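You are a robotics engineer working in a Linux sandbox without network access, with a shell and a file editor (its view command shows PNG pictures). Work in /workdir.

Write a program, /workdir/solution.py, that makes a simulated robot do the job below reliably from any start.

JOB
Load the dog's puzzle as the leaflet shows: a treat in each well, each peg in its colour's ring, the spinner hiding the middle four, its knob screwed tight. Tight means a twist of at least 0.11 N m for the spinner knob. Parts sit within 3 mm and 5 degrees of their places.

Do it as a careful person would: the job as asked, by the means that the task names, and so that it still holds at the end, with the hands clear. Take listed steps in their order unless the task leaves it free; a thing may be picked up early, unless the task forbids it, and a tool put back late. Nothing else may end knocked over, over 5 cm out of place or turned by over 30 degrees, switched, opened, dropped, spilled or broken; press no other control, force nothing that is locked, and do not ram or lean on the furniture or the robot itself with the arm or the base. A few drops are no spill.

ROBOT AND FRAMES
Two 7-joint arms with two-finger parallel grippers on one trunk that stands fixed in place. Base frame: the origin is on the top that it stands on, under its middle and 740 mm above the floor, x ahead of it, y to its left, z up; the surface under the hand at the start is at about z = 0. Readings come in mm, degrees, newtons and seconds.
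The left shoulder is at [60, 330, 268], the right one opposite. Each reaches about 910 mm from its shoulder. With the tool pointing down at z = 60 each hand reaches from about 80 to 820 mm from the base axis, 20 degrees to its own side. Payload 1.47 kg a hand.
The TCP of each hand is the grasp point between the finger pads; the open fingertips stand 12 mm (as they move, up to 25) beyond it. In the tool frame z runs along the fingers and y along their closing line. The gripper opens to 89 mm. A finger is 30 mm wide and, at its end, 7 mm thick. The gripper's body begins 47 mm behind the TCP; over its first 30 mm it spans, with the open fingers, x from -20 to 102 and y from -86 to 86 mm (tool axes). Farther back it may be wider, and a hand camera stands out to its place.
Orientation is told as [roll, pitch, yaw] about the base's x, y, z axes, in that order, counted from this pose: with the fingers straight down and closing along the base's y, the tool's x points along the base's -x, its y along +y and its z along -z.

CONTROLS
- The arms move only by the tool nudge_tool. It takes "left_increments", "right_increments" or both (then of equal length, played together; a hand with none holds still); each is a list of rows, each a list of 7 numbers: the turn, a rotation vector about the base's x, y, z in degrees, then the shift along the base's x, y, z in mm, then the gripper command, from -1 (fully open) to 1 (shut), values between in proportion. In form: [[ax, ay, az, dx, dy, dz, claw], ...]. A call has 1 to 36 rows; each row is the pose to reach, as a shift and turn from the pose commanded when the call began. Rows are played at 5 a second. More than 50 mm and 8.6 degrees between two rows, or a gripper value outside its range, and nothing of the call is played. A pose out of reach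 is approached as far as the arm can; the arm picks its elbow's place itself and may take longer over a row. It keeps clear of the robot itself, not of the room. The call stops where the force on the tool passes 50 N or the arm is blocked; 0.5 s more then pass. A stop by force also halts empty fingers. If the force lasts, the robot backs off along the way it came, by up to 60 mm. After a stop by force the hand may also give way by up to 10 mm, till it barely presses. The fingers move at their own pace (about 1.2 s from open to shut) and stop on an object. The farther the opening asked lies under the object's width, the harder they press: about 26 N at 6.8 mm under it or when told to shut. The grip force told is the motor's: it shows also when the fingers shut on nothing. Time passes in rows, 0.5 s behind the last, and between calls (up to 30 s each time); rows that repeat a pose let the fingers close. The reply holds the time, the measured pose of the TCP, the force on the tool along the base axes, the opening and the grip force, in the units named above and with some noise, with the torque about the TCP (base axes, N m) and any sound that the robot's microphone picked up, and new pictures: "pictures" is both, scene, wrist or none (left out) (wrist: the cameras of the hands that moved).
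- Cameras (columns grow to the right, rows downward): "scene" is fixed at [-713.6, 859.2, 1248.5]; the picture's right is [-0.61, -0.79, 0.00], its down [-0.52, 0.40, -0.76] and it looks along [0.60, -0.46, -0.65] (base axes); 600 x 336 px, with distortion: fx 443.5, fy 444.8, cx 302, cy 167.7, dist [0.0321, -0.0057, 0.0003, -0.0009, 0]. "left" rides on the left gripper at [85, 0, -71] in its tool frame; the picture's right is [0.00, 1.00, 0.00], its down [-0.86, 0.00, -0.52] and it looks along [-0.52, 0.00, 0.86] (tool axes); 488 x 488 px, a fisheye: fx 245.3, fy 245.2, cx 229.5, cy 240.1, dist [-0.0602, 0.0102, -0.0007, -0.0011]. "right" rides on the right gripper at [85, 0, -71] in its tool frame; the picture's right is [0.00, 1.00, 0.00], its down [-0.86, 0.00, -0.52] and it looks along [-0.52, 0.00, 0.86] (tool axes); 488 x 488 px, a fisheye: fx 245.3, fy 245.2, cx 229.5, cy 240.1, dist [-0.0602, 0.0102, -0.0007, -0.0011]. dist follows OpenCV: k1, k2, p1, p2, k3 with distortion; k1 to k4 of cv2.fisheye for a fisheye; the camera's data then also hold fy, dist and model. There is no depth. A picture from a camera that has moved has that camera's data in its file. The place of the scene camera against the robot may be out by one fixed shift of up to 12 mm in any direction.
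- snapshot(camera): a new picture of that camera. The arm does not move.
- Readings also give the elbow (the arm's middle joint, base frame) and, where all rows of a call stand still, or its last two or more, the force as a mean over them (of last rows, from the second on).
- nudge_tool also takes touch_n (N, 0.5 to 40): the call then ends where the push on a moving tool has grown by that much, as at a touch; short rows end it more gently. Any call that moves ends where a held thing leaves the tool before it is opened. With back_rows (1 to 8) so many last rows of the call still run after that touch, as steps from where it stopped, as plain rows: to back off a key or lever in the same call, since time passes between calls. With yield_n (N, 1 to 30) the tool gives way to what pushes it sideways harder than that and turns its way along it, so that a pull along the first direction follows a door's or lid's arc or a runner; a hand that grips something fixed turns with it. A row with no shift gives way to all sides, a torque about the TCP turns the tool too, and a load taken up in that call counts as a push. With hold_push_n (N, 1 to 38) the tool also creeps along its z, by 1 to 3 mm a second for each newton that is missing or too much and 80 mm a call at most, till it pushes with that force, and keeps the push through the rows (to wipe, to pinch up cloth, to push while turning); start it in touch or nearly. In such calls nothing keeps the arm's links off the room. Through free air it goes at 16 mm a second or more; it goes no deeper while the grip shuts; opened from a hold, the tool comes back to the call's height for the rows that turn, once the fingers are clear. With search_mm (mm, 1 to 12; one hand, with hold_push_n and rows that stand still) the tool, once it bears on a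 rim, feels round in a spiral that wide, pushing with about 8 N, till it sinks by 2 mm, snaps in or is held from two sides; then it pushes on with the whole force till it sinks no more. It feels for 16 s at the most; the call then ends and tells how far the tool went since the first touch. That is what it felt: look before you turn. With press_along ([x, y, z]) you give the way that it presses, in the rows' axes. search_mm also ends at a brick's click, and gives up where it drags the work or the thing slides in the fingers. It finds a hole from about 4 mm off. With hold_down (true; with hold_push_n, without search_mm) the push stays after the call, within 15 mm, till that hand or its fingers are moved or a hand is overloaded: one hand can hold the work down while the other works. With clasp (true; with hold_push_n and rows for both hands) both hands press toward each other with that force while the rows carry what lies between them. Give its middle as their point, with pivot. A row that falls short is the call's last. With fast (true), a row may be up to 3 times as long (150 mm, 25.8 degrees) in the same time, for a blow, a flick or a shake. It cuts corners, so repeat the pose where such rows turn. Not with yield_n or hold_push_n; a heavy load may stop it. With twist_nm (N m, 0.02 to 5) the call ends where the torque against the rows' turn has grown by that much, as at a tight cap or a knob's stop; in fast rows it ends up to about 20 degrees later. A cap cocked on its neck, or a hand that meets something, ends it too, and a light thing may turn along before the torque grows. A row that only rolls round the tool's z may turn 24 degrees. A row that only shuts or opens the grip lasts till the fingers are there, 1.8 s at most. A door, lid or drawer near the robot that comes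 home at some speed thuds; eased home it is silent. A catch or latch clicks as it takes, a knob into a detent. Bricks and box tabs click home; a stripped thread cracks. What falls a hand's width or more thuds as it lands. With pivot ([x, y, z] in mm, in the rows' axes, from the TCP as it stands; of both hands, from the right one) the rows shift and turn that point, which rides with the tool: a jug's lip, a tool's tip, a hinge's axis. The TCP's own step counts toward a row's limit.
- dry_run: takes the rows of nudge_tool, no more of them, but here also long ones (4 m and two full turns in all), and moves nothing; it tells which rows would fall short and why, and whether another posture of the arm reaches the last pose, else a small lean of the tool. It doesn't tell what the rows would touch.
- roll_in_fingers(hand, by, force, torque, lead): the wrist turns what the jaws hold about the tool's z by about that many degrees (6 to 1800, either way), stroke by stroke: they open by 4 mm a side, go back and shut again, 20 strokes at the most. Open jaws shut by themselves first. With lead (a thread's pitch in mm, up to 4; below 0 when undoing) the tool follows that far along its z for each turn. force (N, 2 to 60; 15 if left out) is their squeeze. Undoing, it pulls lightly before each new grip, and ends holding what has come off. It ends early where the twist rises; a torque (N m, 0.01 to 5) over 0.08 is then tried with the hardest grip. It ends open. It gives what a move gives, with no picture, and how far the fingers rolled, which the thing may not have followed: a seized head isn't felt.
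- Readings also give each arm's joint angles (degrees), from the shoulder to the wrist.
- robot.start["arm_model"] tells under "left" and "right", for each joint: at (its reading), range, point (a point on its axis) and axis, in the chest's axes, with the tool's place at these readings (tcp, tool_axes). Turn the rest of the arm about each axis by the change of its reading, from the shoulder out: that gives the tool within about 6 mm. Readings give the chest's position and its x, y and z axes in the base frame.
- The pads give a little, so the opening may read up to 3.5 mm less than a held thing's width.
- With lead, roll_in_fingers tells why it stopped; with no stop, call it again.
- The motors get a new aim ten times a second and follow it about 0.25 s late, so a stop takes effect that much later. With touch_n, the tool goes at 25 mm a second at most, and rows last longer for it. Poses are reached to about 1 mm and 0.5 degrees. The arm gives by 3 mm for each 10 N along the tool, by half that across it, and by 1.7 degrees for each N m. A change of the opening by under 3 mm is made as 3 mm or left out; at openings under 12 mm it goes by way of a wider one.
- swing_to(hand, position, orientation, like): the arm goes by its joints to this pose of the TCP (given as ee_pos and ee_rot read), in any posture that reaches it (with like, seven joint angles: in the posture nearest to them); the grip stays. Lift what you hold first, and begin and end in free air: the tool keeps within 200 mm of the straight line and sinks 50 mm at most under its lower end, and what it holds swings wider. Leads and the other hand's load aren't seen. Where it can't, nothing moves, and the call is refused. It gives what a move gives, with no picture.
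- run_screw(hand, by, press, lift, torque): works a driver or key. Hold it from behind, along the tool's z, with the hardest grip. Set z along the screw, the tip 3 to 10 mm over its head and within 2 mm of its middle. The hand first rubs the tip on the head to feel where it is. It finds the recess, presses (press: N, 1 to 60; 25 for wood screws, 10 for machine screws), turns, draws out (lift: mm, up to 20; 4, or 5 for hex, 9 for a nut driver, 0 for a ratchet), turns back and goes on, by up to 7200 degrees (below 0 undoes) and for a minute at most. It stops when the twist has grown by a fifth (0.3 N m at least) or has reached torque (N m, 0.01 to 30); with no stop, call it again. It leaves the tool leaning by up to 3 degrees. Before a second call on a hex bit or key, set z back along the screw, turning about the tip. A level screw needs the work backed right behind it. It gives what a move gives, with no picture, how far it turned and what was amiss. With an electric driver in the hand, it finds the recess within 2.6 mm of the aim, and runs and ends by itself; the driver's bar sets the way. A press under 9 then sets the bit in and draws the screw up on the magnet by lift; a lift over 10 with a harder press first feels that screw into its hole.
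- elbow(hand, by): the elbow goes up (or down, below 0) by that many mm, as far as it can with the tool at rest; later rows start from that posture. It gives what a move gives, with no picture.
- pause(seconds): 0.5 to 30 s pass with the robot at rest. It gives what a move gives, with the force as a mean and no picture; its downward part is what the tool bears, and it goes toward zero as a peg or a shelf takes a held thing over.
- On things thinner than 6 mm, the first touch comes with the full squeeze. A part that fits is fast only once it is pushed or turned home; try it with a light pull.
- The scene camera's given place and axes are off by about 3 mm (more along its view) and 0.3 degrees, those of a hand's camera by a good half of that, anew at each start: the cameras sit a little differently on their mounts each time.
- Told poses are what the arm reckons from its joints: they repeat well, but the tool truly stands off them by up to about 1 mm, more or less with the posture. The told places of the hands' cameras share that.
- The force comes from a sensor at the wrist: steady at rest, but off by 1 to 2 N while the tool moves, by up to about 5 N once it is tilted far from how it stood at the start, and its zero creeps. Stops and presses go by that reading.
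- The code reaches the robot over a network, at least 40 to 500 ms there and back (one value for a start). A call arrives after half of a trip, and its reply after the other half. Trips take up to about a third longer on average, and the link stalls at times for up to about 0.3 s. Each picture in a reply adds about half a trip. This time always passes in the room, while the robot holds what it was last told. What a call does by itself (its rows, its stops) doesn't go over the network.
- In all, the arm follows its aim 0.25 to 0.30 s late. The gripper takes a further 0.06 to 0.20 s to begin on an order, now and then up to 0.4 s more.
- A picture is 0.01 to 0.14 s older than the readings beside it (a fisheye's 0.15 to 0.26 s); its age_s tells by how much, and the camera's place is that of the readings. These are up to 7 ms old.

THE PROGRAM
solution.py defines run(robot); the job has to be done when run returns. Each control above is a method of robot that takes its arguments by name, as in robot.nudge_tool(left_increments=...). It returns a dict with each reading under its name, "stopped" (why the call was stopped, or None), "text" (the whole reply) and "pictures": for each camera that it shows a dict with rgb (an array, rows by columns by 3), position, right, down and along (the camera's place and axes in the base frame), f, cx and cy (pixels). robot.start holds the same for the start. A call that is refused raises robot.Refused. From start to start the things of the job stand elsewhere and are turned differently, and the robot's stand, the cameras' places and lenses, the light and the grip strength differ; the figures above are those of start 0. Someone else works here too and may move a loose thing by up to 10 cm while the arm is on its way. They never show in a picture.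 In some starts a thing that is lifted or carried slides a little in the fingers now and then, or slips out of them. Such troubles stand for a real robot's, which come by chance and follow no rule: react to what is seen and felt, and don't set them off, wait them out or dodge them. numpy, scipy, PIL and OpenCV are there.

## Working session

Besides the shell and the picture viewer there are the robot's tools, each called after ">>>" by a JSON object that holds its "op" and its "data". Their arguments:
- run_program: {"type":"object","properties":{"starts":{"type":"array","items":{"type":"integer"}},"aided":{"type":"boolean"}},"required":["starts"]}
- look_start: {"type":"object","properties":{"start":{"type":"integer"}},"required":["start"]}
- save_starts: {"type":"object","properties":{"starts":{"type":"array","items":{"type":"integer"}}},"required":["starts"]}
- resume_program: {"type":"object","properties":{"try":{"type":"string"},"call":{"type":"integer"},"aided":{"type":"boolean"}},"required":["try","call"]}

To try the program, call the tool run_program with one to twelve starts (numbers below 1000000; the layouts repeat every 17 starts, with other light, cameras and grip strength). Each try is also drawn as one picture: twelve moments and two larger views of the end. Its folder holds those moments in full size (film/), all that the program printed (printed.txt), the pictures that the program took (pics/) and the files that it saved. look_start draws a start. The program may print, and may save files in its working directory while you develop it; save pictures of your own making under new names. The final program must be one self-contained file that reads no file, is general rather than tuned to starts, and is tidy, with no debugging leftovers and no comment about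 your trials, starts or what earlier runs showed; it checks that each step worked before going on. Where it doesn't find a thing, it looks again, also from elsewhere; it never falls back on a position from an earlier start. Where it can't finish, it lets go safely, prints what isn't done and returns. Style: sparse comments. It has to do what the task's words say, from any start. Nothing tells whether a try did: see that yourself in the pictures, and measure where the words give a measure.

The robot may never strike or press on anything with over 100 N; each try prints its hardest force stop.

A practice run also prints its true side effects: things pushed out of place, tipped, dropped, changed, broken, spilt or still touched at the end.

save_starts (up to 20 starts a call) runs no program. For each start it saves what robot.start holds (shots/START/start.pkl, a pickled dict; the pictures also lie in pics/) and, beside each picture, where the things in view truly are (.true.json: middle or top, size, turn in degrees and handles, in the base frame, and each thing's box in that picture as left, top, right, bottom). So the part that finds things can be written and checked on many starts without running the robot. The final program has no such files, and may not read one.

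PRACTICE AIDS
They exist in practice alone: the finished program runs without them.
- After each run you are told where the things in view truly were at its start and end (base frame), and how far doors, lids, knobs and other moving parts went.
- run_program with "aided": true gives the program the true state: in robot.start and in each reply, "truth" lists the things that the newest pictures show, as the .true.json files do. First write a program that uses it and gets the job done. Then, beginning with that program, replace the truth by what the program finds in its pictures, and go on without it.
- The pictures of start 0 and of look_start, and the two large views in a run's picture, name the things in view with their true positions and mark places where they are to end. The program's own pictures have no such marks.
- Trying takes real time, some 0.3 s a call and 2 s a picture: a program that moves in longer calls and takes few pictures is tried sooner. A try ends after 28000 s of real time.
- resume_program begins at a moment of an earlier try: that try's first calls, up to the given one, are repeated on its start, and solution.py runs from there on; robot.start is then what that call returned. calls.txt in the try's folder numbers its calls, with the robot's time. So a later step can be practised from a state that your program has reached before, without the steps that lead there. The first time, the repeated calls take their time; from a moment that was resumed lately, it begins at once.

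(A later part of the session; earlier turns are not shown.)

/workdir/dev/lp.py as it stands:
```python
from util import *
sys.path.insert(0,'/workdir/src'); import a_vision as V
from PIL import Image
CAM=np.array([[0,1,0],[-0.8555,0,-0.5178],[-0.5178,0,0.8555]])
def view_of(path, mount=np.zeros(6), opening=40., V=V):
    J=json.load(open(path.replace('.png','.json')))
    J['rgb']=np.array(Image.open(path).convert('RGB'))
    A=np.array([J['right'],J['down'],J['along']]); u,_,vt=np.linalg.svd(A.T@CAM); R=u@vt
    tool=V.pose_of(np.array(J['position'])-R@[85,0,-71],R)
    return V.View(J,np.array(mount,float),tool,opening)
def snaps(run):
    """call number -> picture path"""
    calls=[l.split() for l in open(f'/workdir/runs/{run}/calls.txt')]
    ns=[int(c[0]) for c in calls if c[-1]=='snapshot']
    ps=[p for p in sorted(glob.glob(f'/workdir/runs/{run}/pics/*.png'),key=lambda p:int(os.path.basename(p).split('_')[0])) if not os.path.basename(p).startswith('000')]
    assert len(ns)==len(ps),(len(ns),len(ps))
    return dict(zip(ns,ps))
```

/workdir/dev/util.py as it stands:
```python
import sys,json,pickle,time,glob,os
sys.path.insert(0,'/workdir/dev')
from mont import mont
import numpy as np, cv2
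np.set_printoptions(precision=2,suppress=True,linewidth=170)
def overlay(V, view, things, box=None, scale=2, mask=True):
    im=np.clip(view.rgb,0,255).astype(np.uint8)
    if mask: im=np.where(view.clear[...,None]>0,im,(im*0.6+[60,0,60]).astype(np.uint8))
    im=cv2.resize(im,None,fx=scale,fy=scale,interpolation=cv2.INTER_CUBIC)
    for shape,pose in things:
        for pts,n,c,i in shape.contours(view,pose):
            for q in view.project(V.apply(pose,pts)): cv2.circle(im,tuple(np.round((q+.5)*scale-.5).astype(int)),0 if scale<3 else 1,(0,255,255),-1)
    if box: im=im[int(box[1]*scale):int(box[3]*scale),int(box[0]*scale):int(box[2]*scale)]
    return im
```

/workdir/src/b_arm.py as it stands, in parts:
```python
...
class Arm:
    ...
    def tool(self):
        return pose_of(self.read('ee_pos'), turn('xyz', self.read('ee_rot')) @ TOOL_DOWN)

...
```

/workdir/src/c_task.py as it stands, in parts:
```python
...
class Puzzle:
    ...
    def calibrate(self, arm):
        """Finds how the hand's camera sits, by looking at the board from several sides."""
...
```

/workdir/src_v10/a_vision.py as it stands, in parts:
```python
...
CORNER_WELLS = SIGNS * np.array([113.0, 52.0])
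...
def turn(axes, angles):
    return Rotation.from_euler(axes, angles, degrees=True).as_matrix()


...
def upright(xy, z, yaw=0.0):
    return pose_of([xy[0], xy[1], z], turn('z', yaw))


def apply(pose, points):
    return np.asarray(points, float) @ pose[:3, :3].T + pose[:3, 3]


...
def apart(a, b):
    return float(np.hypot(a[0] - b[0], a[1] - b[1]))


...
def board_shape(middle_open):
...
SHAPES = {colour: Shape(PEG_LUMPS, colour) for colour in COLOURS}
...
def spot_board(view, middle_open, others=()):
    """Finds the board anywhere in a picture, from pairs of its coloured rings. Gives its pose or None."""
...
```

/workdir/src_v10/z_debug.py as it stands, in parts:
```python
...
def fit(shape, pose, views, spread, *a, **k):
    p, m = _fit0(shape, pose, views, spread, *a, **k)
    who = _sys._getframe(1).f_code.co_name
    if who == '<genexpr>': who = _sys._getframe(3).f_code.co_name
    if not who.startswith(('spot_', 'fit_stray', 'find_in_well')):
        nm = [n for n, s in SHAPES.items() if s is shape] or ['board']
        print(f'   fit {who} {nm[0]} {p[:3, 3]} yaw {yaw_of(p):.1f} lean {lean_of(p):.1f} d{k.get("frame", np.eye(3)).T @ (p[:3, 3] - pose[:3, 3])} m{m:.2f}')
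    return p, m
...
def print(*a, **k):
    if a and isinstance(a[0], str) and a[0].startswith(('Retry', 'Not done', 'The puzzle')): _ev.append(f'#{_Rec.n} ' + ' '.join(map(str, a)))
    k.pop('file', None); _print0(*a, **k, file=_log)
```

View /tmp/m1.png

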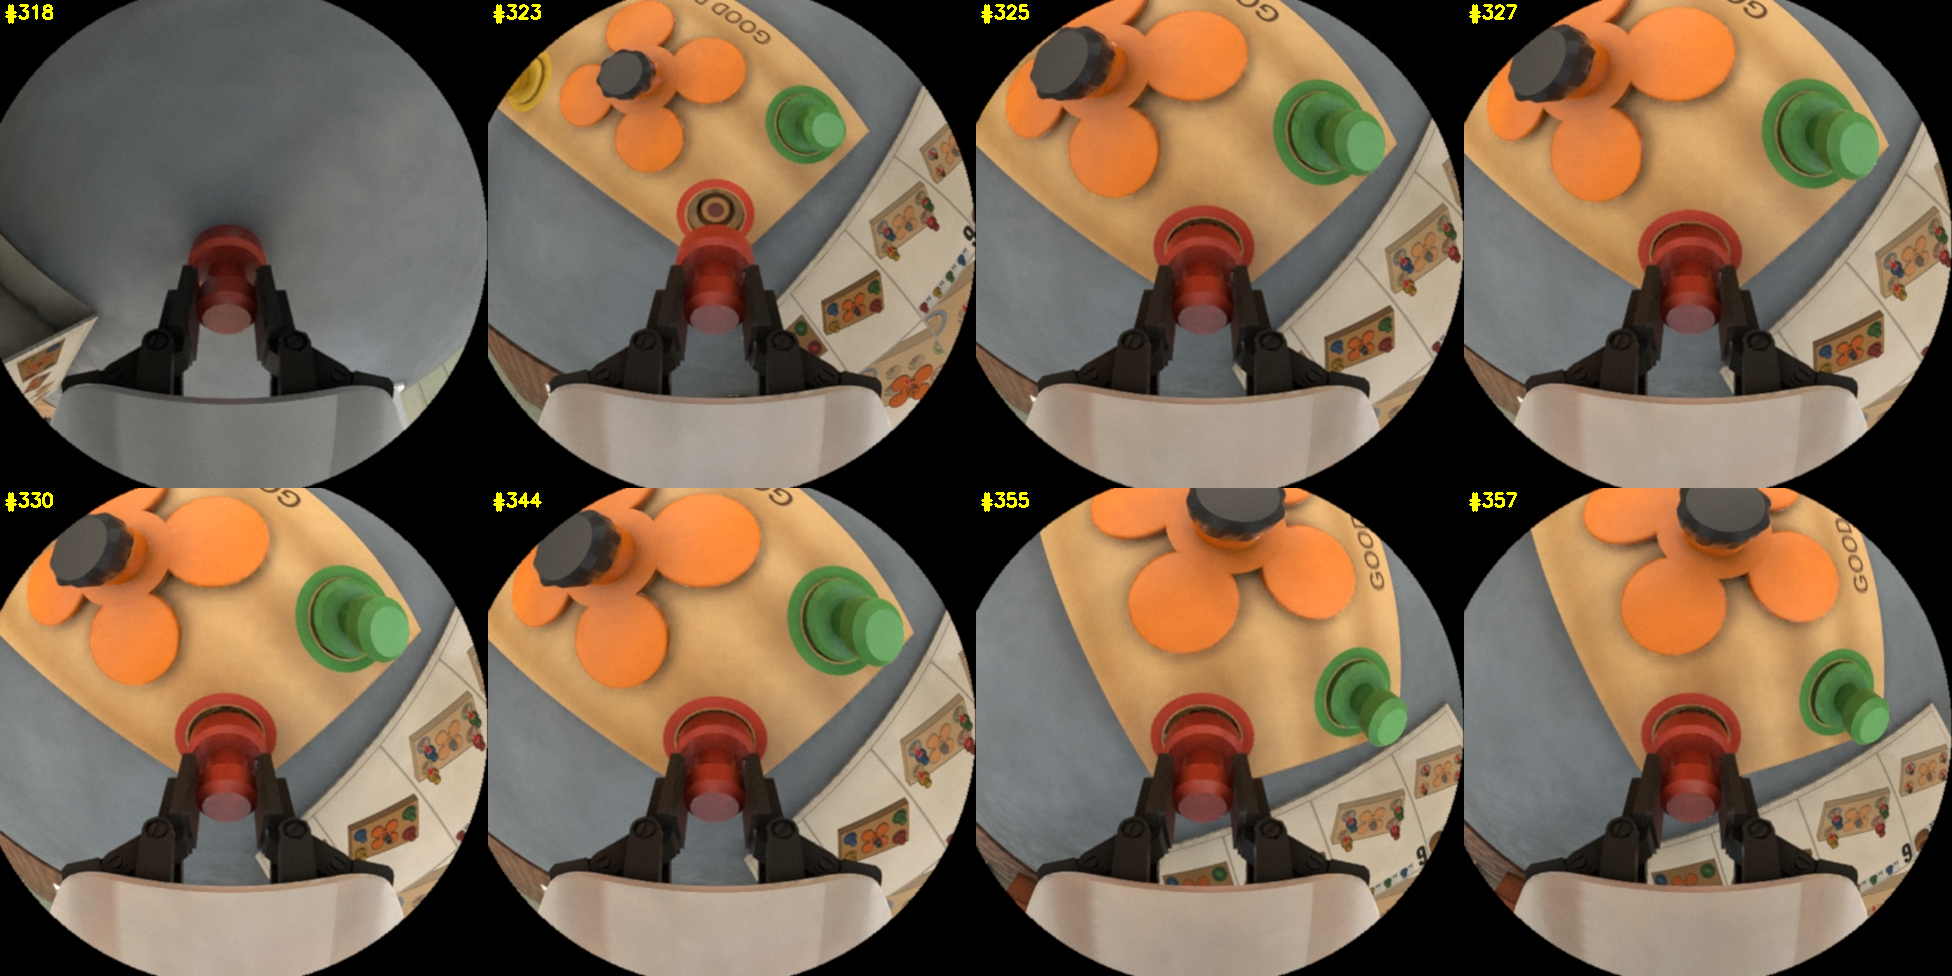

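View /tmp/m.png

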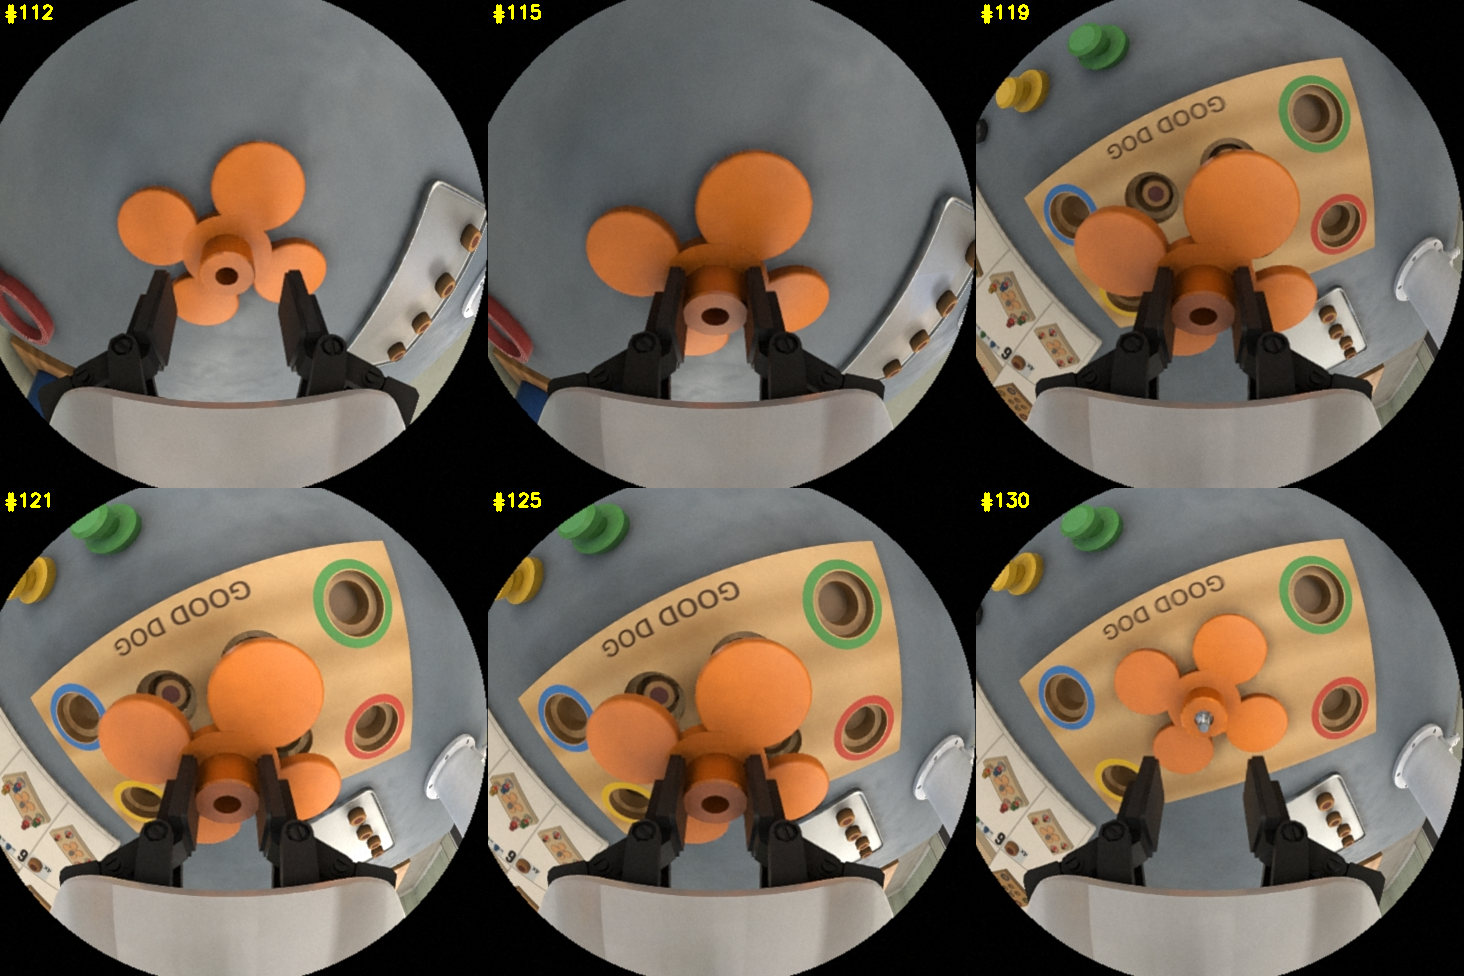

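```bash
cd /workdir/dev; cat > rp2.py <<'E'
from lp import *
np.set_printoptions(precision=2, suppress=True, linewidth=200)
def mount_of(run,S,ns,open_):
    vs=[view_of(S[n],opening=89) for n in ns]
    b=V.spot_board(vs[-1],open_); m,match=V.calibrate(vs,b,open_); print('mount',m,match); return m
if __name__=='__main__':
    run='036_start72'; S=snaps(run); m=mount_of(run,S,[116,118,120,122],False)
    B=V.upright((337,-26),0,171); W=V.CORNER_WELLS[np.argmin([V.apart(V.apply(B,[*w,0]),(440,-95)) for w in V.CORNER_WELLS])]
    held=None
    for n in (318,323,325,327,330,332,335,337,340,342,344,347,349,353,355,357):
        v=view_of(S[n],m,29.6); yaw=np.degrees(np.arctan2(-v.tool[0,1],v.tool[1,1])); F=V.turn('z',yaw)
        if held is None:
            p,mm=V.fit(V.SHAPES['red'],V.upright((544,-378),0),[v],(3,1,0,0,0,0),(6,4,3,2),frame=F); held=np.linalg.inv(v.tool)@p
            print(n,'held',held[:3,3],mm); continue
        p0=v.tool@held
        oth=[(V.SHAPES['red'],p0),(V.SHAPES['spinner'],B@V.upright((0,0),36)),(V.SHAPES['knob'],B@V.upright((0,0),65))]+[(V.SHAPES['red'],B@V.upright(w,26)) for w in V.CORNER_WELLS if tuple(w)!=tuple(W)]
        b,bm=V.fit(V.board_shape(False),B,[v],(8,8,.5,.1,.1,4),others=oth,focus=W)
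        w=V.apply(b,[*W,36])
        p,mm=V.fit(V.SHAPES['red'],p0,[v],(3,1,3,0,0,0),(5,3,2),frame=F)
        p2,mm2=V.fit(V.SHAPES['red'],p0,[v],(3,1,3,3,5,0),(5,3,2),frame=F)
        print(n,f'yaw{yaw:.0f} well',w[:2],f'{bm:.2f} foot-well',F.T@(p0[:3,3]-w),'refit',F.T@(p[:3,3]-w),f'{mm:.2f}','free',F.T@(p2[:3,3]-w),F.T@p2[:3,2]*57,f'{mm2:.2f}')
E
python3 rp2.py
```

```text
mount [ 1.45 -0.92 -1.03 -0.23  0.08  0.03] 0.8076923076923077
318 held [-0.17  0.   51.55] 0.6851851851851852
323 yaw-58 well [439.67 -93.67] 1.00 foot-well [-0.2   0.19 56.72] refit [-0.06  0.23 56.36] 0.58 free [-0.08  0.21 56.51] [-0.36 -0.15 57.  ] 0.57
325 yaw-58 well [439.83 -93.42] 1.00 foot-well [ 0.4  -0.33  4.13] refit [ 0.45 -0.3   3.69] 0.58 free [ 0.35 -0.35  3.77] [ 0.26  0.09 57.  ] 0.58
327 yaw-58 well [439.69 -93.54] 1.00 foot-well [ 0.19  0.84 -1.49] refit [-1.55  0.01  0.06] 0.63 free [-1.62 -0.03 -0.66] [ 2.19  0.1  56.96] 0.64
330 yaw-58 well [439.93 -93.45] 0.99 foot-well [1.3  1.1  2.61] refit [1.12 1.02 2.66] 0.64 free [1.2  0.95 2.55] [-0.1   0.53 57.  ] 0.65
332 yaw-58 well [439.82 -93.67] 1.00 foot-well [ 1.78  0.21 -0.68] refit [ 1.91  0.12 -0.87] 0.61 free [ 1.81  0.05 -1.28] [ 1.59  0.29 56.98] 0.60
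335 yaw-58 well [439.44 -93.56] 1.00 foot-well [-0.07 -0.58  3.09] refit [ 0.24 -0.45  2.34] 0.56 free [ 0.28 -0.49  2.24] [-0.    0.71 57.  ] 0.56
337 yaw-58 well [439.65 -93.32] 1.00 foot-well [ 1.46  0.16 -0.99] refit [-0.03 -0.61 -2.25] 0.51 free [ 0.09 -0.63 -1.68] [-1.98 -0.15 56.97] 0.55
340 yaw-58 well [439.7  -93.27] 0.99 foot-well [2.6  0.25 3.01] refit [2.49 0.24 2.81] 0.64 free [2.51 0.21 2.74] [ 0.19  0.2  57.  ] 0.64
342 yaw-58 well [439.73 -93.66] 1.00 foot-well [ 2.55  0.15 -0.14] refit [ 2.42  0.08 -0.11] 0.60 free [ 2.3   0.01 -0.52] [ 1.61  0.39 56.98] 0.60
344 yaw-58 well [439.61 -93.37] 1.00 foot-well [ 1.03  0.13 -1.55] refit [-0.29 -0.51 -2.22] 0.60 free [-0.21 -0.68 -2.59] [ 0.44  1.49 56.98] 0.61
347 yaw-58 well [439.77 -93.48] 1.00 foot-well [3.04 0.21 2.4 ] refit [2.96 0.18 2.08] 0.64 free [2.95 0.17 1.98] [ 0.22  0.58 57.  ] 0.64
349 yaw-58 well [439.8 -93.5] 1.00 foot-well [ 3.14 -0.66 -0.02] refit [ 3.04 -0.7  -0.24] 0.60 free [ 2.87 -0.76 -0.49] [ 1.34  0.93 56.98] 0.60
353 yaw-28 well [439.81 -93.3 ] 1.00 foot-well [ 2.45 -0.03 57.22] refit [ 2.73 -0.   56.71] 0.89 free [ 2.71 -0.03 56.91] [-0.45  0.02 57.  ] 0.87
355 yaw-28 well [439.71 -93.85] 1.00 foot-well [2.34 0.67 0.26] refit [2.26 0.57 0.12] 0.91 free [2.26 0.49 0.25] [-0.22  0.31 57.  ] 0.94
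357 yaw-28 well [439.65 -93.31] 1.00 foot-well [0.07 0.2  5.53] refit [-0.04  0.23  5.48] 0.87 free [-0.04  0.09  5.35] [ 0.26  0.43 57.  ] 0.89
```

```bash
cd /workdir; ls; wc -l src/*.py; md5sum final_v10.py solution.py; cat build.sh
```

```text
bdrop.sh
build.sh
dev
final_v10.py
pics
runs
shots
solution.py
src
src_v1
src_v10
src_v2
src_v3
src_v4
src_v5
src_v6
src_v7
src_v8
src_v9
start0
  567 src/a_vision.py
  168 src/b_arm.py
  778 src/c_task.py
   23 src/x_carry.py
   30 src/x_cock.py
   65 src/x_drop.py
   17 src/x_gap.py
   20 src/x_resume.py
   14 src/x_turn.py
   58 src/z_debug.py
 1740 total
6a1d84571b446fc544807745e69bd805  final_v10.py
199a72bf215629ba737404dcca18b699  solution.py
#!/bin/bash
cd /workdir
cat src/a_vision.py src/b_arm.py src/c_task.py > solution.py
[ "$1" = final ] || cat src/z_debug.py >> solution.py
python3 -c "import ast;ast.parse(open('solution.py').read())"
```

```bash
cd /workdir; cat src/c_task.py
```

```text
# For each kind of part: its width, the height of the band that is gripped, and how far the fingertips reach past that.
GRIPS = {'treat': (26.0, 8.0, 1.0), 'spinner': (31.0, 19.0, 9.0), 'knob': (32.5, 9.0, 5.0),
         **{colour: (30.5, 41.5, 14.5) for colour in COLOURS}}
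FOOT_GRIP = (45.6, 9.0, 6.0)
# The (radius, height) of the cylinders that a standing part takes up.
TIERS = {'treat': [(13, 16)], 'knob': [(16, 19)], 'spinner': [(72, 8), (16, 28)],
         **{colour: [(23, 18), (15, 51)] for colour in COLOURS}}
LOOKOUTS = [(330, 330), (330, 110), (300, 520), (240, 60), (430, 400)]
SEARCH_GRID = list(itertools.product((320, 470, 160), (0, 160, -160, 320, -320, 500, -500)))
MIDDLE = np.zeros(2)
TILT_RANGE = (-55.0, 30.0)
LEAF_ORBIT, LEAF_WIDTH, LEAF_TOP = 46.5, 52.0, 7.4
THREAD_PITCH, SCREWING_Z = 1.25, 96.5
TIGHT_NM = 0.2
CENTRED_MM = 2.0
TRIES = 8


def by_faces(held):
    """Tells whether a part that lies so in the tool's frame has its axis along the fingers' closing line."""
    return abs(held[1, 2]) > 0.7


def grip_for(kind, pose):
    """A peg that stands on its head is taken by its foot."""
    return FOOT_GRIP if kind in COLOURS and lean_of(pose) > 135 else GRIPS[kind]


def grip_width(kind, held):
    if kind in COLOURS and np.linalg.norm(held[:3, 3]) < 28:
        return FOOT_GRIP[0]
    return SHAPES[kind].height if by_faces(held) else GRIPS[kind][0]


def righting_tilt(held):
    """The tilt of the hand at which that part is upright."""
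    return 0.0 if by_faces(held) else np.degrees(np.arctan2(-held[0, 2], -held[2, 2]))


class Puzzle:
    def __init__(self, robot):
        self.robot = robot
        self.arms = [Arm(robot, 'left'), Arm(robot, 'right')]
        self.board = None
        self.rings = np.zeros((4, 4))
        self.seen = {kind: [] for kind in GRIPS}
        self.fitted = {}
        # For each well in which a treat lies flat: how far that is off its middle.
        self.filled = {}
        self.failures = []
        # The kind of part being worked on, and its pose if it has been found fallen.
        self.kind, self.stray = 'treat', None
        # The arm in use, the kind of part that it holds, and that part's pose in the tool's frame.
        self.arm, self.load, self.held = self.arms[0], None, None
        self.askew = False

    # Seeing

    def carried(self, view):
        return [(SHAPES[self.load], view.tool @ self.held)] if self.load else []

    def on_the_board(self, board):
        return [(POST, board)] + [(SHAPES[kind], board @ pose) for kind, pose in self.fitted.items()]

    def see_board(self, view, focus=None):
        """Measures the board anew in this view; tells whether it was seen."""
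        middle_open = 'spinner' not in self.fitted

        def refine(guess):
            others = self.carried(view) + self.on_the_board(guess)
            return fit(board_shape(middle_open), guess, [view], (8, 8, 0.5, 0.1, 0.1, 4), others=others, focus=focus)
        pose, match = (None, 0) if self.board is None else refine(self.board)
        if match < 0.7:
            guess = spot_board(view, middle_open, self.carried(view))
            if guess is not None:
                if self.board is not None and abs(wrap(yaw_of(guess) - yaw_of(self.board))) > 90:
                    guess = guess @ upright((0, 0), 0, 180)
                pose, match = best_of([(pose, match), refine(guess)])
        if match < 0.55:
            return False
        anchor = np.r_[MIDDLE if focus is None else focus, BOARD_TOP]
        yaw = yaw_of(pose)
        self.board = upright((apply(pose, anchor) - turn('z', yaw) @ anchor)[:2], 0, yaw)
        return True

    def ring_of(self, colour):
        wells = max(itertools.permutations(range(4)), key=lambda wells: self.rings[range(4), wells].sum())
        return CORNER_WELLS[wells[COLOURS.index(colour)]]

    def note(self, view):
        """Remembers the loose parts in this view, and gives them."""
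        found = {kind: spot_knob(view) if kind == 'knob' else spot_part(view, kind)
                 for kind in GRIPS if kind not in ('treat', self.load, *self.fitted)}
        found['treat'] = spot_treats(view, self.board)
        for kind, poses in found.items():
            for pose in poses:
                self.forget(kind, pose)
                self.seen[kind].append(pose)
        return found

    def forget(self, kind, pose):
        self.seen[kind] = [p for p in self.seen[kind] if apart(p[:2, 3], pose[:2, 3]) > 22]

    def look(self, arm):
        view = arm.view()
        if self.see_board(view):
            self.rings += ring_shares(view, self.board)
        self.note(view)
        return view

    def survey(self, enough, arms=None, z=260.0):
        """Looks over the table from one place after another until enough() holds."""
        for (x, y), arm in itertools.product(LOOKOUTS, arms or self.arms):
            if enough():
                return
            self.use(arm)
            if arm.travel(arm.lookout(x, y, z)):
                self.look(arm)

    def look_round(self, xy):
        """Gives views of a place from three sides."""
        arm = min(self.arms, key=lambda a: abs(apart(xy, a.base) - 430) + 90 * (a is not self.arm))
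        if not arm.calibrated:
            self.calibrate(arm)
        self.use(arm)
        arm.raise_elbow()
        xy = np.array([min(xy[0], 490), xy[1]])
        xy = arm.base + np.clip(apart(xy, arm.base), FREE_RADIUS + 10, 600) * heading(arm.bearing(xy))
        arm.asked_opening = FULL_OPENING
        rolls = np.array([45, 165, 285]) + 15 * (len(self.failures) % 3)
        return [self.look(arm) for roll in (rolls if arm.roll_of(arm.stance()) < 180 else rolls[::-1])
                if arm.travel(np.r_[xy, TRAVEL_Z, arm.yaw_for(xy, roll), 0])]

    def examine(self, xy):
        """Searches round a place for a fallen part of the kind being worked on."""
        kind, self.stray = self.kind, None
        views = self.look_round(xy)
        if len(views) < 2:
            return
        self.seen[kind] = [pose for pose in self.seen[kind] if apart(pose[:2, 3], views[0].tool[:2, 3]) > 150 or
                           fit(SHAPES[kind], pose, views, (4, 4, 0, 0, 0, 0), (5, 3, 2))[1] > 0.65]
        if kind != 'treat' and any(apart(pose[:2, 3], xy) < 150 for pose in self.seen[kind]):
            return
        # A peg's outline does not show against the ring of its own colour.
        ring = [(RING, self.board @ upright(self.ring_of(kind), 0))] if kind in COLOURS else []
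        self.stray = find_stray(kind, views, self.board, self.on_the_board(self.board) + ring, self.columns())
        if kind == 'treat' and self.stray is None:
            for well in set(map(tuple, WELLS)) - set(self.filled):
                if apart(self.site(well), xy) < 140:
                    self.settle(well, views)

    def calibrate(self, arm):
        """Finds how the hand's camera sits, by looking at the board from several sides."""
        self.use(arm)
        views = []
        for roll, z in ((40, 190), (100, TRAVEL_Z), (170, TRAVEL_Z), (240, TRAVEL_Z)):
            middle = self.board[:2, 3]
            yaw = arm.yaw_for(middle, roll)
            if arm.travel(np.r_[middle + 25 * heading(yaw), z, yaw, 0]):
                before, view = self.board, arm.view()
                if self.see_board(view):
                    views = views + [view] if apart(before[:2, 3], self.board[:2, 3]) < 9 else [view]
                    self.note(view)
        if len(views) >= 3:
            mount, match = calibrate(views, self.board, 'spinner' not in self.fitted)
            if match > 0.6:
                arm.mount, arm.calibrated = mount, True

    # Choosing stances

    def use(self, arm):
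        """Makes this the working arm, with the other one out of the way."""
        self.arm = arm
        for other in self.arms:
            if other is not arm:
                other.park()

    def site(self, spot, z=0.0):
        return apply(self.board, np.r_[spot, z])

    def columns(self, ignore=None):
        """(x, y, radius, top) of all that stands on the table, but for the board and the part at ignore."""
        parts = [(kind, pose) for kind, poses in self.seen.items() for pose in poses] + \
                [(kind, self.board @ pose) for kind, pose in self.fitted.items()]
        return [(*arm.base, 76, 330) for arm in self.arms] + [(0, 0, 62, 999), (*self.board[:2, 3], 6, POST_TOP)] + \
               [(*pose[:2, 3], radius, pose[2, 3] + top) for kind, pose in parts for radius, top in TIERS[kind]
                if ignore is None or apart(pose[:2, 3], ignore) > 15]

    def crowding(self, stance, opening, ignore=None, over_board=False):
        """A penalty that grows as the hand comes near anything."""
        spheres = gripper_spheres(opening)
        centres, radii = apply(tool_pose(stance), spheres[:, :3]), spheres[:, 3]
        gaps = [np.min(np.hypot(np.maximum(np.hypot(*(centres[:, :2] - (x, y)).T) - radius, 0),
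                                np.maximum(centres[:, 2] - top, 0)) - radii) for x, y, radius, top in self.columns(ignore)]
        if not over_board:
            outside = abs(apply(np.linalg.inv(self.board), centres)) - np.r_[BOARD_HALF, BOARD_TOP]
            gaps.append(np.min(np.linalg.norm(np.maximum(outside, 0), axis=1) - radii))
        # The leaflet leans back behind the parts.
        foot = max(530.0, stance[0] + 45)
        gaps.append(np.min((foot + 0.5 * centres[:, 2] - centres[:, 0]) * 0.89 - radii))
        return float(np.sum(np.maximum(15 - np.array(gaps), 0) ** 2) / 10)

    @staticmethod
    def strain(arm, stance):
        """A penalty for stances at the limits of the arm or far from where it is."""
        reach, bend = np.transpose([arm.wrist(stance), arm.wrist(at_height(stance, TRAVEL_Z))])
        roll = arm.roll_of(stance)
        return max(0, max(reach) - 615) + max(0, 150 - min(reach)) + 3 * max(0, 27 - min(bend)) + \
            0.3 * max(0, abs(roll - 180) - 145) + 0.01 * abs(roll - arm.roll_of(arm.stance()))

    def grasp_stance(self, kind, pose, yaw, tilt):
        """The stance for taking a part, at the nearest yaw that suits it."""
        (width, band, depth), lean = grip_for(kind, pose), lean_of(pose)
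        point = apply(pose, [0, 0, band])
        ground = max(SHAPES[kind].levels(pose)[0] + LEAF_TOP * (kind == 'spinner'), BOARD_TOP * on_board(self.board, point))
        if 6 < lean < 174:
            period = 90 if kind in ('treat', 'knob') and 60 < lean < 120 else 180
            yaw += wrap(np.degrees(np.arctan2(pose[1, 2], pose[0, 2])) - yaw, period)
            depth = depth if lean < 45 else 8.0
        elif kind in SYMMETRY:
            # Each pad meets two lobes of the knob, or a flat of the spinner's hub.
            yaw += wrap(yaw_of(pose) + 22.5 - yaw, 45)
        if not on_board(self.board, point):
            # Close to the board's side, the fingers are set off from it.
            local = apply(np.linalg.inv(self.board), point)[:2]
            away = self.board[:2, :2] @ (local - np.clip(local, -BOARD_HALF, BOARD_HALF))
            point[:2] += heading(yaw) * (heading(yaw) @ away) * max(0, 20 / np.linalg.norm(away) - 1)
        along = tool_pose([0, 0, 0, yaw, tilt])[:3, 2]
        tips = point + depth * along
        tips[2] = max(tips[2], ground + 2 + 14 * abs(np.sin(np.radians(tilt))))
        return np.r_[tips - along * fingertip(width), yaw, tilt]

    def grasps(self, kind, pose, target):
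        """(penalty, arm, stance) for the ways to take a part."""
        xy, options = apply(pose, [0, 0, grip_for(kind, pose)[1]])[:2], []
        for arm in self.arms:
            # Near its own foot an arm has to lean the hand, with the camera outward.
            radius = min(apart(xy, arm.base), apart(target, arm.base) + 30)
            lean = 0.0 if radius > 222 else min(4 + (222 - radius) * 0.19, 27.0)
            detour = 25 * (apart(target, arm.base) > 690) + 10 * (not arm.calibrated) + 0.3 * lean + \
                0.1 * max(0, -arm.side * xy[1] - 120) + 10 * (kind == 'knob' and lean > 0)
            rolls, tilts = range(20, 341, 10) if lean == 0 else range(165, 196, 15), [lean]
            if lean_of(pose) > 6:
                rolls, tilts = range(45, 360, 90), range(-50, 31, 10)
            for roll, tilt in itertools.product(rolls, tilts):
                stance = self.grasp_stance(kind, pose, arm.yaw_for(xy, roll), tilt)
                held = np.linalg.inv(tool_pose(stance)) @ pose
                penalty = detour + self.strain(arm, stance) + \
                    self.crowding(stance, grip_width(kind, held) + 16, pose[:2, 3], on_board(self.board, xy))
                if lean_of(pose) > 6:
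                    righting = righting_tilt(held)
                    penalty += 0.6 * abs(righting - np.clip(righting, *TILT_RANGE)) + \
                        (1 if kind == 'spinner' else 0.1) * abs(righting) + (40 + 0.2 * abs(tilt)) * by_faces(held)
                options.append((penalty, arm, stance))
        return sorted(options, key=lambda option: option[0])

    def placing_stance(self, point, yaw):
        """The stance at which the held part has its foot at this point, and is as upright as the wrist allows."""
        tilt = np.clip(righting_tilt(self.held), *TILT_RANGE)
        return np.r_[point - tool_pose([0, 0, 0, yaw, tilt])[:3, :3] @ self.held[:3, 3], yaw, tilt]

    def fitting_stance(self, spot, z, yaw):
        """The same for a place on the board; for the spinner, at the nearest yaw that lays its leaves over the wells."""
        if self.load == 'spinner':
            yaw += wrap(yaw_of(self.board) - yaw_of(tool_pose(self.placing_stance(np.zeros(3), yaw)) @ self.held), 90)
        return self.placing_stance(self.site(spot, z), yaw)

    def approach(self, options):
        """Travels to above the best of these stances that its arm can reach, and gives it."""
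        def alike(arm, stance, others, angle):
            return sum(a is arm and apart(s, stance) < 40 and np.abs(s[3:] - stance[3:]).max() < angle for a, s in others)
        options = sorted(options, key=lambda option: option[0] + 15 * alike(*option[1:], self.failures, 30))
        for from_parking in (False, True):
            if from_parking:
                self.arm.park()
            tried = []
            for _, arm, stance in options:
                if sum(a is arm for a, _ in tried) >= 9 or alike(arm, stance, tried, 19):
                    continue
                tried.append((arm, stance))
                self.use(arm)
                arm.raise_elbow()
                path = arm.route(stance)
                arrived = arm.can_reach(path + line(path[-1], stance)) and arm.travel(stance)
                self.check_grip()
                if arrived:
                    return stance
        raise Trouble('out of reach')

    # Taking a part

    def find(self, kind):
        """The pose of a loose part of this kind; a fallen one comes first."""
        self.kind = kind
        self.survey(lambda: self.stray is not None or self.seen[kind])
< truncated lines 298-484 >
...al, arm.stance()[2])] + line(at_height(goal, arm.stance()[2]), goal, 1.5), touch_n=force)
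        self.check_grip()

    def insert(self, spot, mouth, seat):
        """Lowers the part to its seat, and feels for the way in if it bears on the rim."""
        arm, peg = self.arm, self.load in COLOURS
        # The push of a spiral search would swing a peg in the fingers, so that is tried at a few places instead.
        for shift, search in ((0, False), (0, True), (1.5, False), (-1.5, True)):
            self.lower(spot + peg * shift * heading(arm.stance()[3] - yaw_of(self.board)), seat - 3, 4)
            if search and not peg and self.foot() > seat + 2:
                arm.play([arm.stance()] * 3, hold_push_n=8, search_mm=3, press_along=[0, 0, -1])
                self.check_grip()
            if self.foot() < seat + 2:
                return
            if peg and self.foot() > mouth - 1.5:
                # On the rim its height is known, so the picture tells how far it has shifted in the fingers.
                self.held[:3, 3] += arm.tool()[2, :3] * (mouth - self.foot())
                self.see_held(standing=True)
            arm.move(at_height(arm.stance(), arm.stance()[2] + mouth + 4 - self.foot()), 10)
            self.align(spot, mouth + 4)
        raise Trouble('it does not go in')

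    def put_treat(self, well):
        if well not in self.filled:
            self.bring('treat', well, BOARD_TOP + 6, BOARD_TOP - 6)
            tips = apply(self.arm.aim, [(x, 0, fingertip(24)) for x in (-14, 14)])[:, 2].min()
            self.lower(well, self.foot() - (tips - BOARD_TOP - 0.5), 2)
            # Fingers that only just open guide the treat as it sinks.
            self.arm.grip(GRIPS['treat'][0] + 1)
            self.let_go()
            self.see_treat(well)
        for _ in range(4):
            if np.linalg.norm(self.filled[well]) > CENTRED_MM:
                self.centre_treat(self.site(well)[:2], self.filled.pop(well))
                self.see_treat(well)

    def see_treat(self, well):
        pose = flat_treat(self.overlook(well), self.site(well))
        if pose is None:
            raise Trouble('the treat is not seen flat in its well')
        self.filled[well] = (pose[:3, 3] - self.site(well))[:2]

    def settle(self, well, views):
        """Finds out whether this well holds a treat, and tips it over until it lies flat."""
        for _ in range(10):
            centre = self.site(well)[:2]
            pose = find_in_well(views, centre, self.on_the_board(self.board))
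            if pose is None:
                return
            if lean_of(pose) == 0:
                self.filled[well] = pose[:2, 3] - centre
                return
            self.tip_over(pose, centre)
            views = self.look_round(centre)
        raise Trouble('a treat does not lie flat')

    def reach_in(self, point, way=None):
        """Brings a corner of the shut fingers, leaning along way if given, over a point in a well. Gives the stance for it."""
        options = []
        for arm, roll in itertools.product(self.arms, range(40, 321, 20) if way is None else (90, 270)):
            stance = np.r_[0, 0, 0, arm.yaw_for(point, roll), -45]
            if way is not None:
                stance[3] += wrap(np.degrees(np.arctan2(way[1], way[0])) - stance[3], 180)
            stance[:3] = point - apply(tool_pose(stance), [-15, 0, fingertip(0)])
            penalty = self.strain(arm, stance) + 3 * self.crowding(stance, 0, None, True)
            options.append((penalty + 30 * (arm is not self.arm), arm, stance))
            arm.asked_opening = 0
        stance = self.approach(options)
        self.arm.move(at_height(stance, stance[2] + 25), 20)
        return stance

    def tip_over(self, pose, centre):
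        """Pushes high up on the face of a treat that leans or stands on edge in a well."""
        normal, inward = pose[:3, 2], np.r_[centre - apply(pose, [0, 0, 8])[:2], 0]
        normal = normal * np.sign(normal[2] if abs(normal[2]) > 0.25 else -normal @ inward)
        way = -normal[:2] / np.linalg.norm(normal[:2])
        spot = apply(pose, [0, 0, 8]) + 8 * normal + 9 * np.r_[way * normal[2], np.linalg.norm(normal[:2])]
        start, end = (np.r_[centre + way * np.clip(way @ (p[:2] - centre), -11.5, 11.5), max(p[2], LEDGE + 1.5)]
                      for p in (spot + 9 * normal, spot - 24 * normal))
        stance = self.reach_in(start, way)
        arm, goal = self.arm, stance + np.r_[end - start, 0, 0]
        if not arm.move(stance, 3, touch_n=2):
            # The corner has landed on the treat, and drags it over by its top.
            stance[2] = arm.stance()[2] - 1.2
            goal[2] = min(goal[2], stance[2]) if abs(normal[2]) > 0.25 else stance[2] - 1
        arm.play([stance] + line(stance, goal, 1.0), touch_n=12)
        arm.rise()

    def centre_treat(self, centre, offset):
        """Presses lightly on a treat that lies flat in a well, and slides it to the middle."""
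        stance = self.reach_in(np.r_[centre + offset, PIT_FLOOR + SHAPES['treat'].height])
        arm = self.arm
        arm.move(at_height(stance, stance[2] - 3), 2, touch_n=2)
        start = arm.stance()
        goal = start - np.r_[offset, 0, 0, 0]
        if start[2] < stance[2] + 2.5:
            arm.play([start] * 4 + line(start, goal, 0.7) + [goal] * 2, hold_push_n=3, press_along=[0, 0, -1])
        else:
            self.failures.append((arm, stance))
        arm.rise()

    def measure(self, view, kind):
        """A fitted part's pose on the board, as this view shows it, or None."""
        others = [(SHAPES[other], self.board @ pose) for other, pose in self.fitted.items()
                  if other != kind and (kind == 'spinner' or other != 'spinner')]
        spread = (0.3, 0.3, 4, 0.3, 0.3, 15 * (kind in SYMMETRY))
        guesses = [self.board @ self.fitted[kind] @ upright(MIDDLE, 0, yaw) for yaw in range(0, SYMMETRY.get(kind, 1), 15)]
        pose, match = best_of(fit(SHAPES[kind], guess, [view], spread, others=others) for guess in guesses)
        return np.linalg.inv(self.board) @ pose if match > 0.25 else None

    def put_on(self, kind, spot, mouth, seat):
        self.bring(kind, spot, mouth + 6, seat)
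        self.insert(spot, mouth, seat)
        self.fitted[kind] = upright(spot, seat)
        self.seen[kind] = []
        self.let_go()
        pose = self.measure(self.look(self.arm), kind)
        top = self.site(spot, seat + SHAPES[kind].height)
        if pose is None or abs(pose[2, 3] - seat) > 4 or kind in COLOURS and not self.press_home(top):
            del self.fitted[kind]
            raise Trouble('it is not seated')

    def press_home(self, top):
        """Presses lightly on the head of a peg with the shut fingers; tells whether they meet it at this point."""
        arm = self.arm
        arm.grip(0)
        stance = arm.stance()
        stance[:3] += top + [0, 0, 11 * abs(np.tan(np.radians(stance[4])))] - apply(tool_pose(stance), [0, 0, fingertip(0)])
        arm.move(at_height(stance, stance[2] + 14), 20)
        arm.move(at_height(stance, stance[2] - 4), 1, touch_n=3)
        miss = arm.stance()[2] - stance[2]
        arm.rise()
        return abs(miss) < 2.5

    def put_peg(self, colour):
        self.put_on(colour, self.ring_of(colour), BOARD_TOP, LEDGE)

    def overlook(self, spot):
        """Gives a view from above this place on the board."""
        point = self.site(spot, TRAVEL_Z)
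        if apart(self.arm.stance(), point) > 60 or self.arm.stance()[4] < -20:
            stances = [(arm, np.r_[point, arm.yaw_for(point, roll), 0]) for arm in self.arms for roll in range(20, 341, 20)]
            self.approach([(self.strain(arm, stance) + 20 * (arm is not self.arm), arm, stance) for arm, stance in stances])
        return self.look(self.arm)

    def square_spinner(self):
        """Checks that the leaves lie over the wells; if not, takes one leaf by its sides and leads it there."""
        for _ in range(4):
            pose = self.measure(self.overlook(MIDDLE), 'spinner')
            if pose is None:
                raise Trouble('the spinner is not in sight')
            error = wrap(yaw_of(pose), 90)
            if abs(error) < 2:
                return
            options = []
            for arm, leaf in itertools.product(self.arms, range(45, 360, 90)):
                point = self.site(LEAF_ORBIT * heading(leaf + error), BOARD_TOP + 2 + fingertip(LEAF_WIDTH))
                for facing in (0, 180):
                    middle = arm.yaw_for(point, 180)
                    stance = np.r_[point, middle + wrap(yaw_of(self.board) + leaf + error + facing - middle), 0]
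                    penalty = self.strain(arm, stance) + self.crowding(stance, LEAF_WIDTH + 12, self.site(MIDDLE), True)
                    options.append((penalty + 20 * (arm is not self.arm), arm, stance))
                arm.asked_opening = LEAF_WIDTH + 12
            stance = self.approach(options)
            arm, middle = self.arm, self.site(MIDDLE)
            arm.move(at_height(stance, 95))
            if not arm.move(stance, 5, touch_n=4):
                raise Trouble('the fingers met something')
            arm.grip(LEAF_WIDTH - 2)
            arm.play([np.r_[middle + turn('z', -angle) @ (stance[:3] - middle), stance[3] - angle, 0]
                      for angle in np.r_[np.linspace(0, error, 2 + int(abs(error) / 4)), error]], touch_n=10)
            arm.grip(LEAF_WIDTH + 12)
            arm.rise()
        raise Trouble('the spinner does not stay over the wells')

    def put_knob(self):
        if 'knob' in self.fitted:
            self.overlook(MIDDLE)
            self.arm.grip(GRIPS['knob'][0] + 14)
        else:
            self.bring('knob', MIDDLE, POST_TOP + 5, POST_SHOULDER)
            self.insert(MIDDLE, POST_TOP, POST_TOP - 3)
            self.load, self.seen['knob'], self.fitted['knob'] = None, [], upright(MIDDLE, POST_SHOULDER)
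            stance = self.arm.stance()
            sweep = min(300.0, 160 + self.arm.side * (self.arm.roll_of(stance) - 180))
            self.arm.play(line(stance, stance - [0, 0, 0, sweep, 0], swing=12), hold_push_n=4, twist_nm=0.1)
        if not any(self.turn_knob(1800, TIGHT_NM) and self.knob_is_tight() for _ in range(5)):
            raise Trouble('the knob does not get tight')
        self.let_go()
        pose = self.measure(self.look(self.arm), 'knob')
        if pose is not None and pose[2, 3] > POST_SHOULDER + 4.5:
            self.turn_knob(-400, 2 * TIGHT_NM)
            raise Trouble('the knob jams on its thread')

    def turn_knob(self, angle, torque):
        """Rolls the knob on its post; tells whether it came to a stop."""
        arm = self.arm
        if arm.read('opening') > GRIPS['knob'][0] + 5:
            arm.move(np.r_[self.site(MIDDLE, SCREWING_Z), arm.stance()[3], 0], 5, touch_n=6)
            arm.grip(0)
        if abs(arm.read('opening') - GRIPS['knob'][0]) > 6:
            del self.fitted['knob']
            raise Trouble('the knob is not on its post')
        lead = THREAD_PITCH if angle > 0 else -THREAD_PITCH
        arm.take(self.robot.roll_in_fingers(hand=arm.name, by=angle, force=15, torque=torque, lead=lead))
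        arm.asked_opening = float(arm.read('opening'))
        return bool(arm.reply['stopped'])

    def knob_is_tight(self):
        """Turns the knob on, degree by degree, to read how hard it resists."""
        arm = self.arm
        arm.grip(0)
        for _ in range(30):
            arm.play([arm.stance() - [0, 0, 0, 1, 0]] * 2)
            if arm.read('ft_torque')[2] >= TIGHT_NM:
                return True
        return False

    # The job

    def recover(self, keep_load):
        """Gets the hand clear after a failed step, and looks for the part if it is no longer held."""
        arm = self.arm
        self.failures.append((arm, arm.stance()))
        if self.load:
            arm.rise()
            self.check_grip()
            if not keep_load:
                self.set_down(self.site(MIDDLE))
            return
        self.let_go()
        if self.board is not None and self.kind not in self.fitted:
            self.examine(arm.stance()[:2])

    def attempt(self, step, *arguments):
        for count in range(TRIES):
            try:
                if count:
                    self.recover(keep_load=count % 2)
                step(*arguments)
                return True
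            except (Trouble, self.robot.Refused, ValueError, cv2.error) as trouble:
                print(f'Retrying: {trouble}')
        return False

    def find_board(self):
        for arm in self.arms:
            self.look(arm)
        self.survey(lambda: self.board is not None and len(self.seen['treat']) >= 6 and all(self.seen.values()))
        for z in (190.0, 330.0):
            self.survey(lambda: self.board is not None, z=z)
        if self.board is None:
            raise Trouble('the board is not found')

    def withdraw(self):
        """Stands down what is still held, and takes both hands clear."""
        if self.load:
            try:
                self.set_down(self.site(MIDDLE))
            except Trouble:
                self.arm.move(at_height(self.arm.stance(), 20), 5, touch_n=3)
        if self.load or self.arm.stance()[2] < TRAVEL_Z - 5:
            self.let_go()
        for arm in self.arms:
            arm.park()

    def far_first(self, wells):
        """The wells in an order in which no treat is carried over a full one."""
        source = np.mean([pose[:2, 3] for pose in self.seen['treat']] or [self.arms[0].base], 0)
        return sorted(map(tuple, wells), key=lambda well: -apart(self.site(well), source))

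    def work(self):
        """Does the steps in their order; gives the names of those that are left undone."""
        if not self.attempt(self.find_board):
            return ['anything, as the board was not found']
        steps = [('a treat in a middle well', self.put_treat, well) for well in self.far_first(MIDDLE_WELLS)] + \
                [('the spinner', self.put_on, 'spinner', MIDDLE, POST_TOP, BOARD_TOP), ('the knob', self.put_knob),
                 ('the turn of the spinner', self.square_spinner)] + \
                [('a treat in a corner well', self.put_treat, well) for well in self.far_first(CORNER_WELLS)] + \
                [(f'the {colour} peg', self.put_peg, colour) for colour in COLOURS] + \
                [('the turn of the spinner', self.square_spinner)]
        while steps and self.attempt(*steps[0][1:]):
            steps.pop(0)
        return [step[0] for step in steps] + \
               ['centring a treat' for offset in self.filled.values() if np.linalg.norm(offset) > 3]


def run(robot):
    puzzle = Puzzle(robot)
    undone = puzzle.work()
    try:
        puzzle.withdraw()
    except robot.Refused:
        undone.append('taking the hands clear')
    print('Not done: ' + ', '.join(undone) if undone else 'The puzzle is loaded.')
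```

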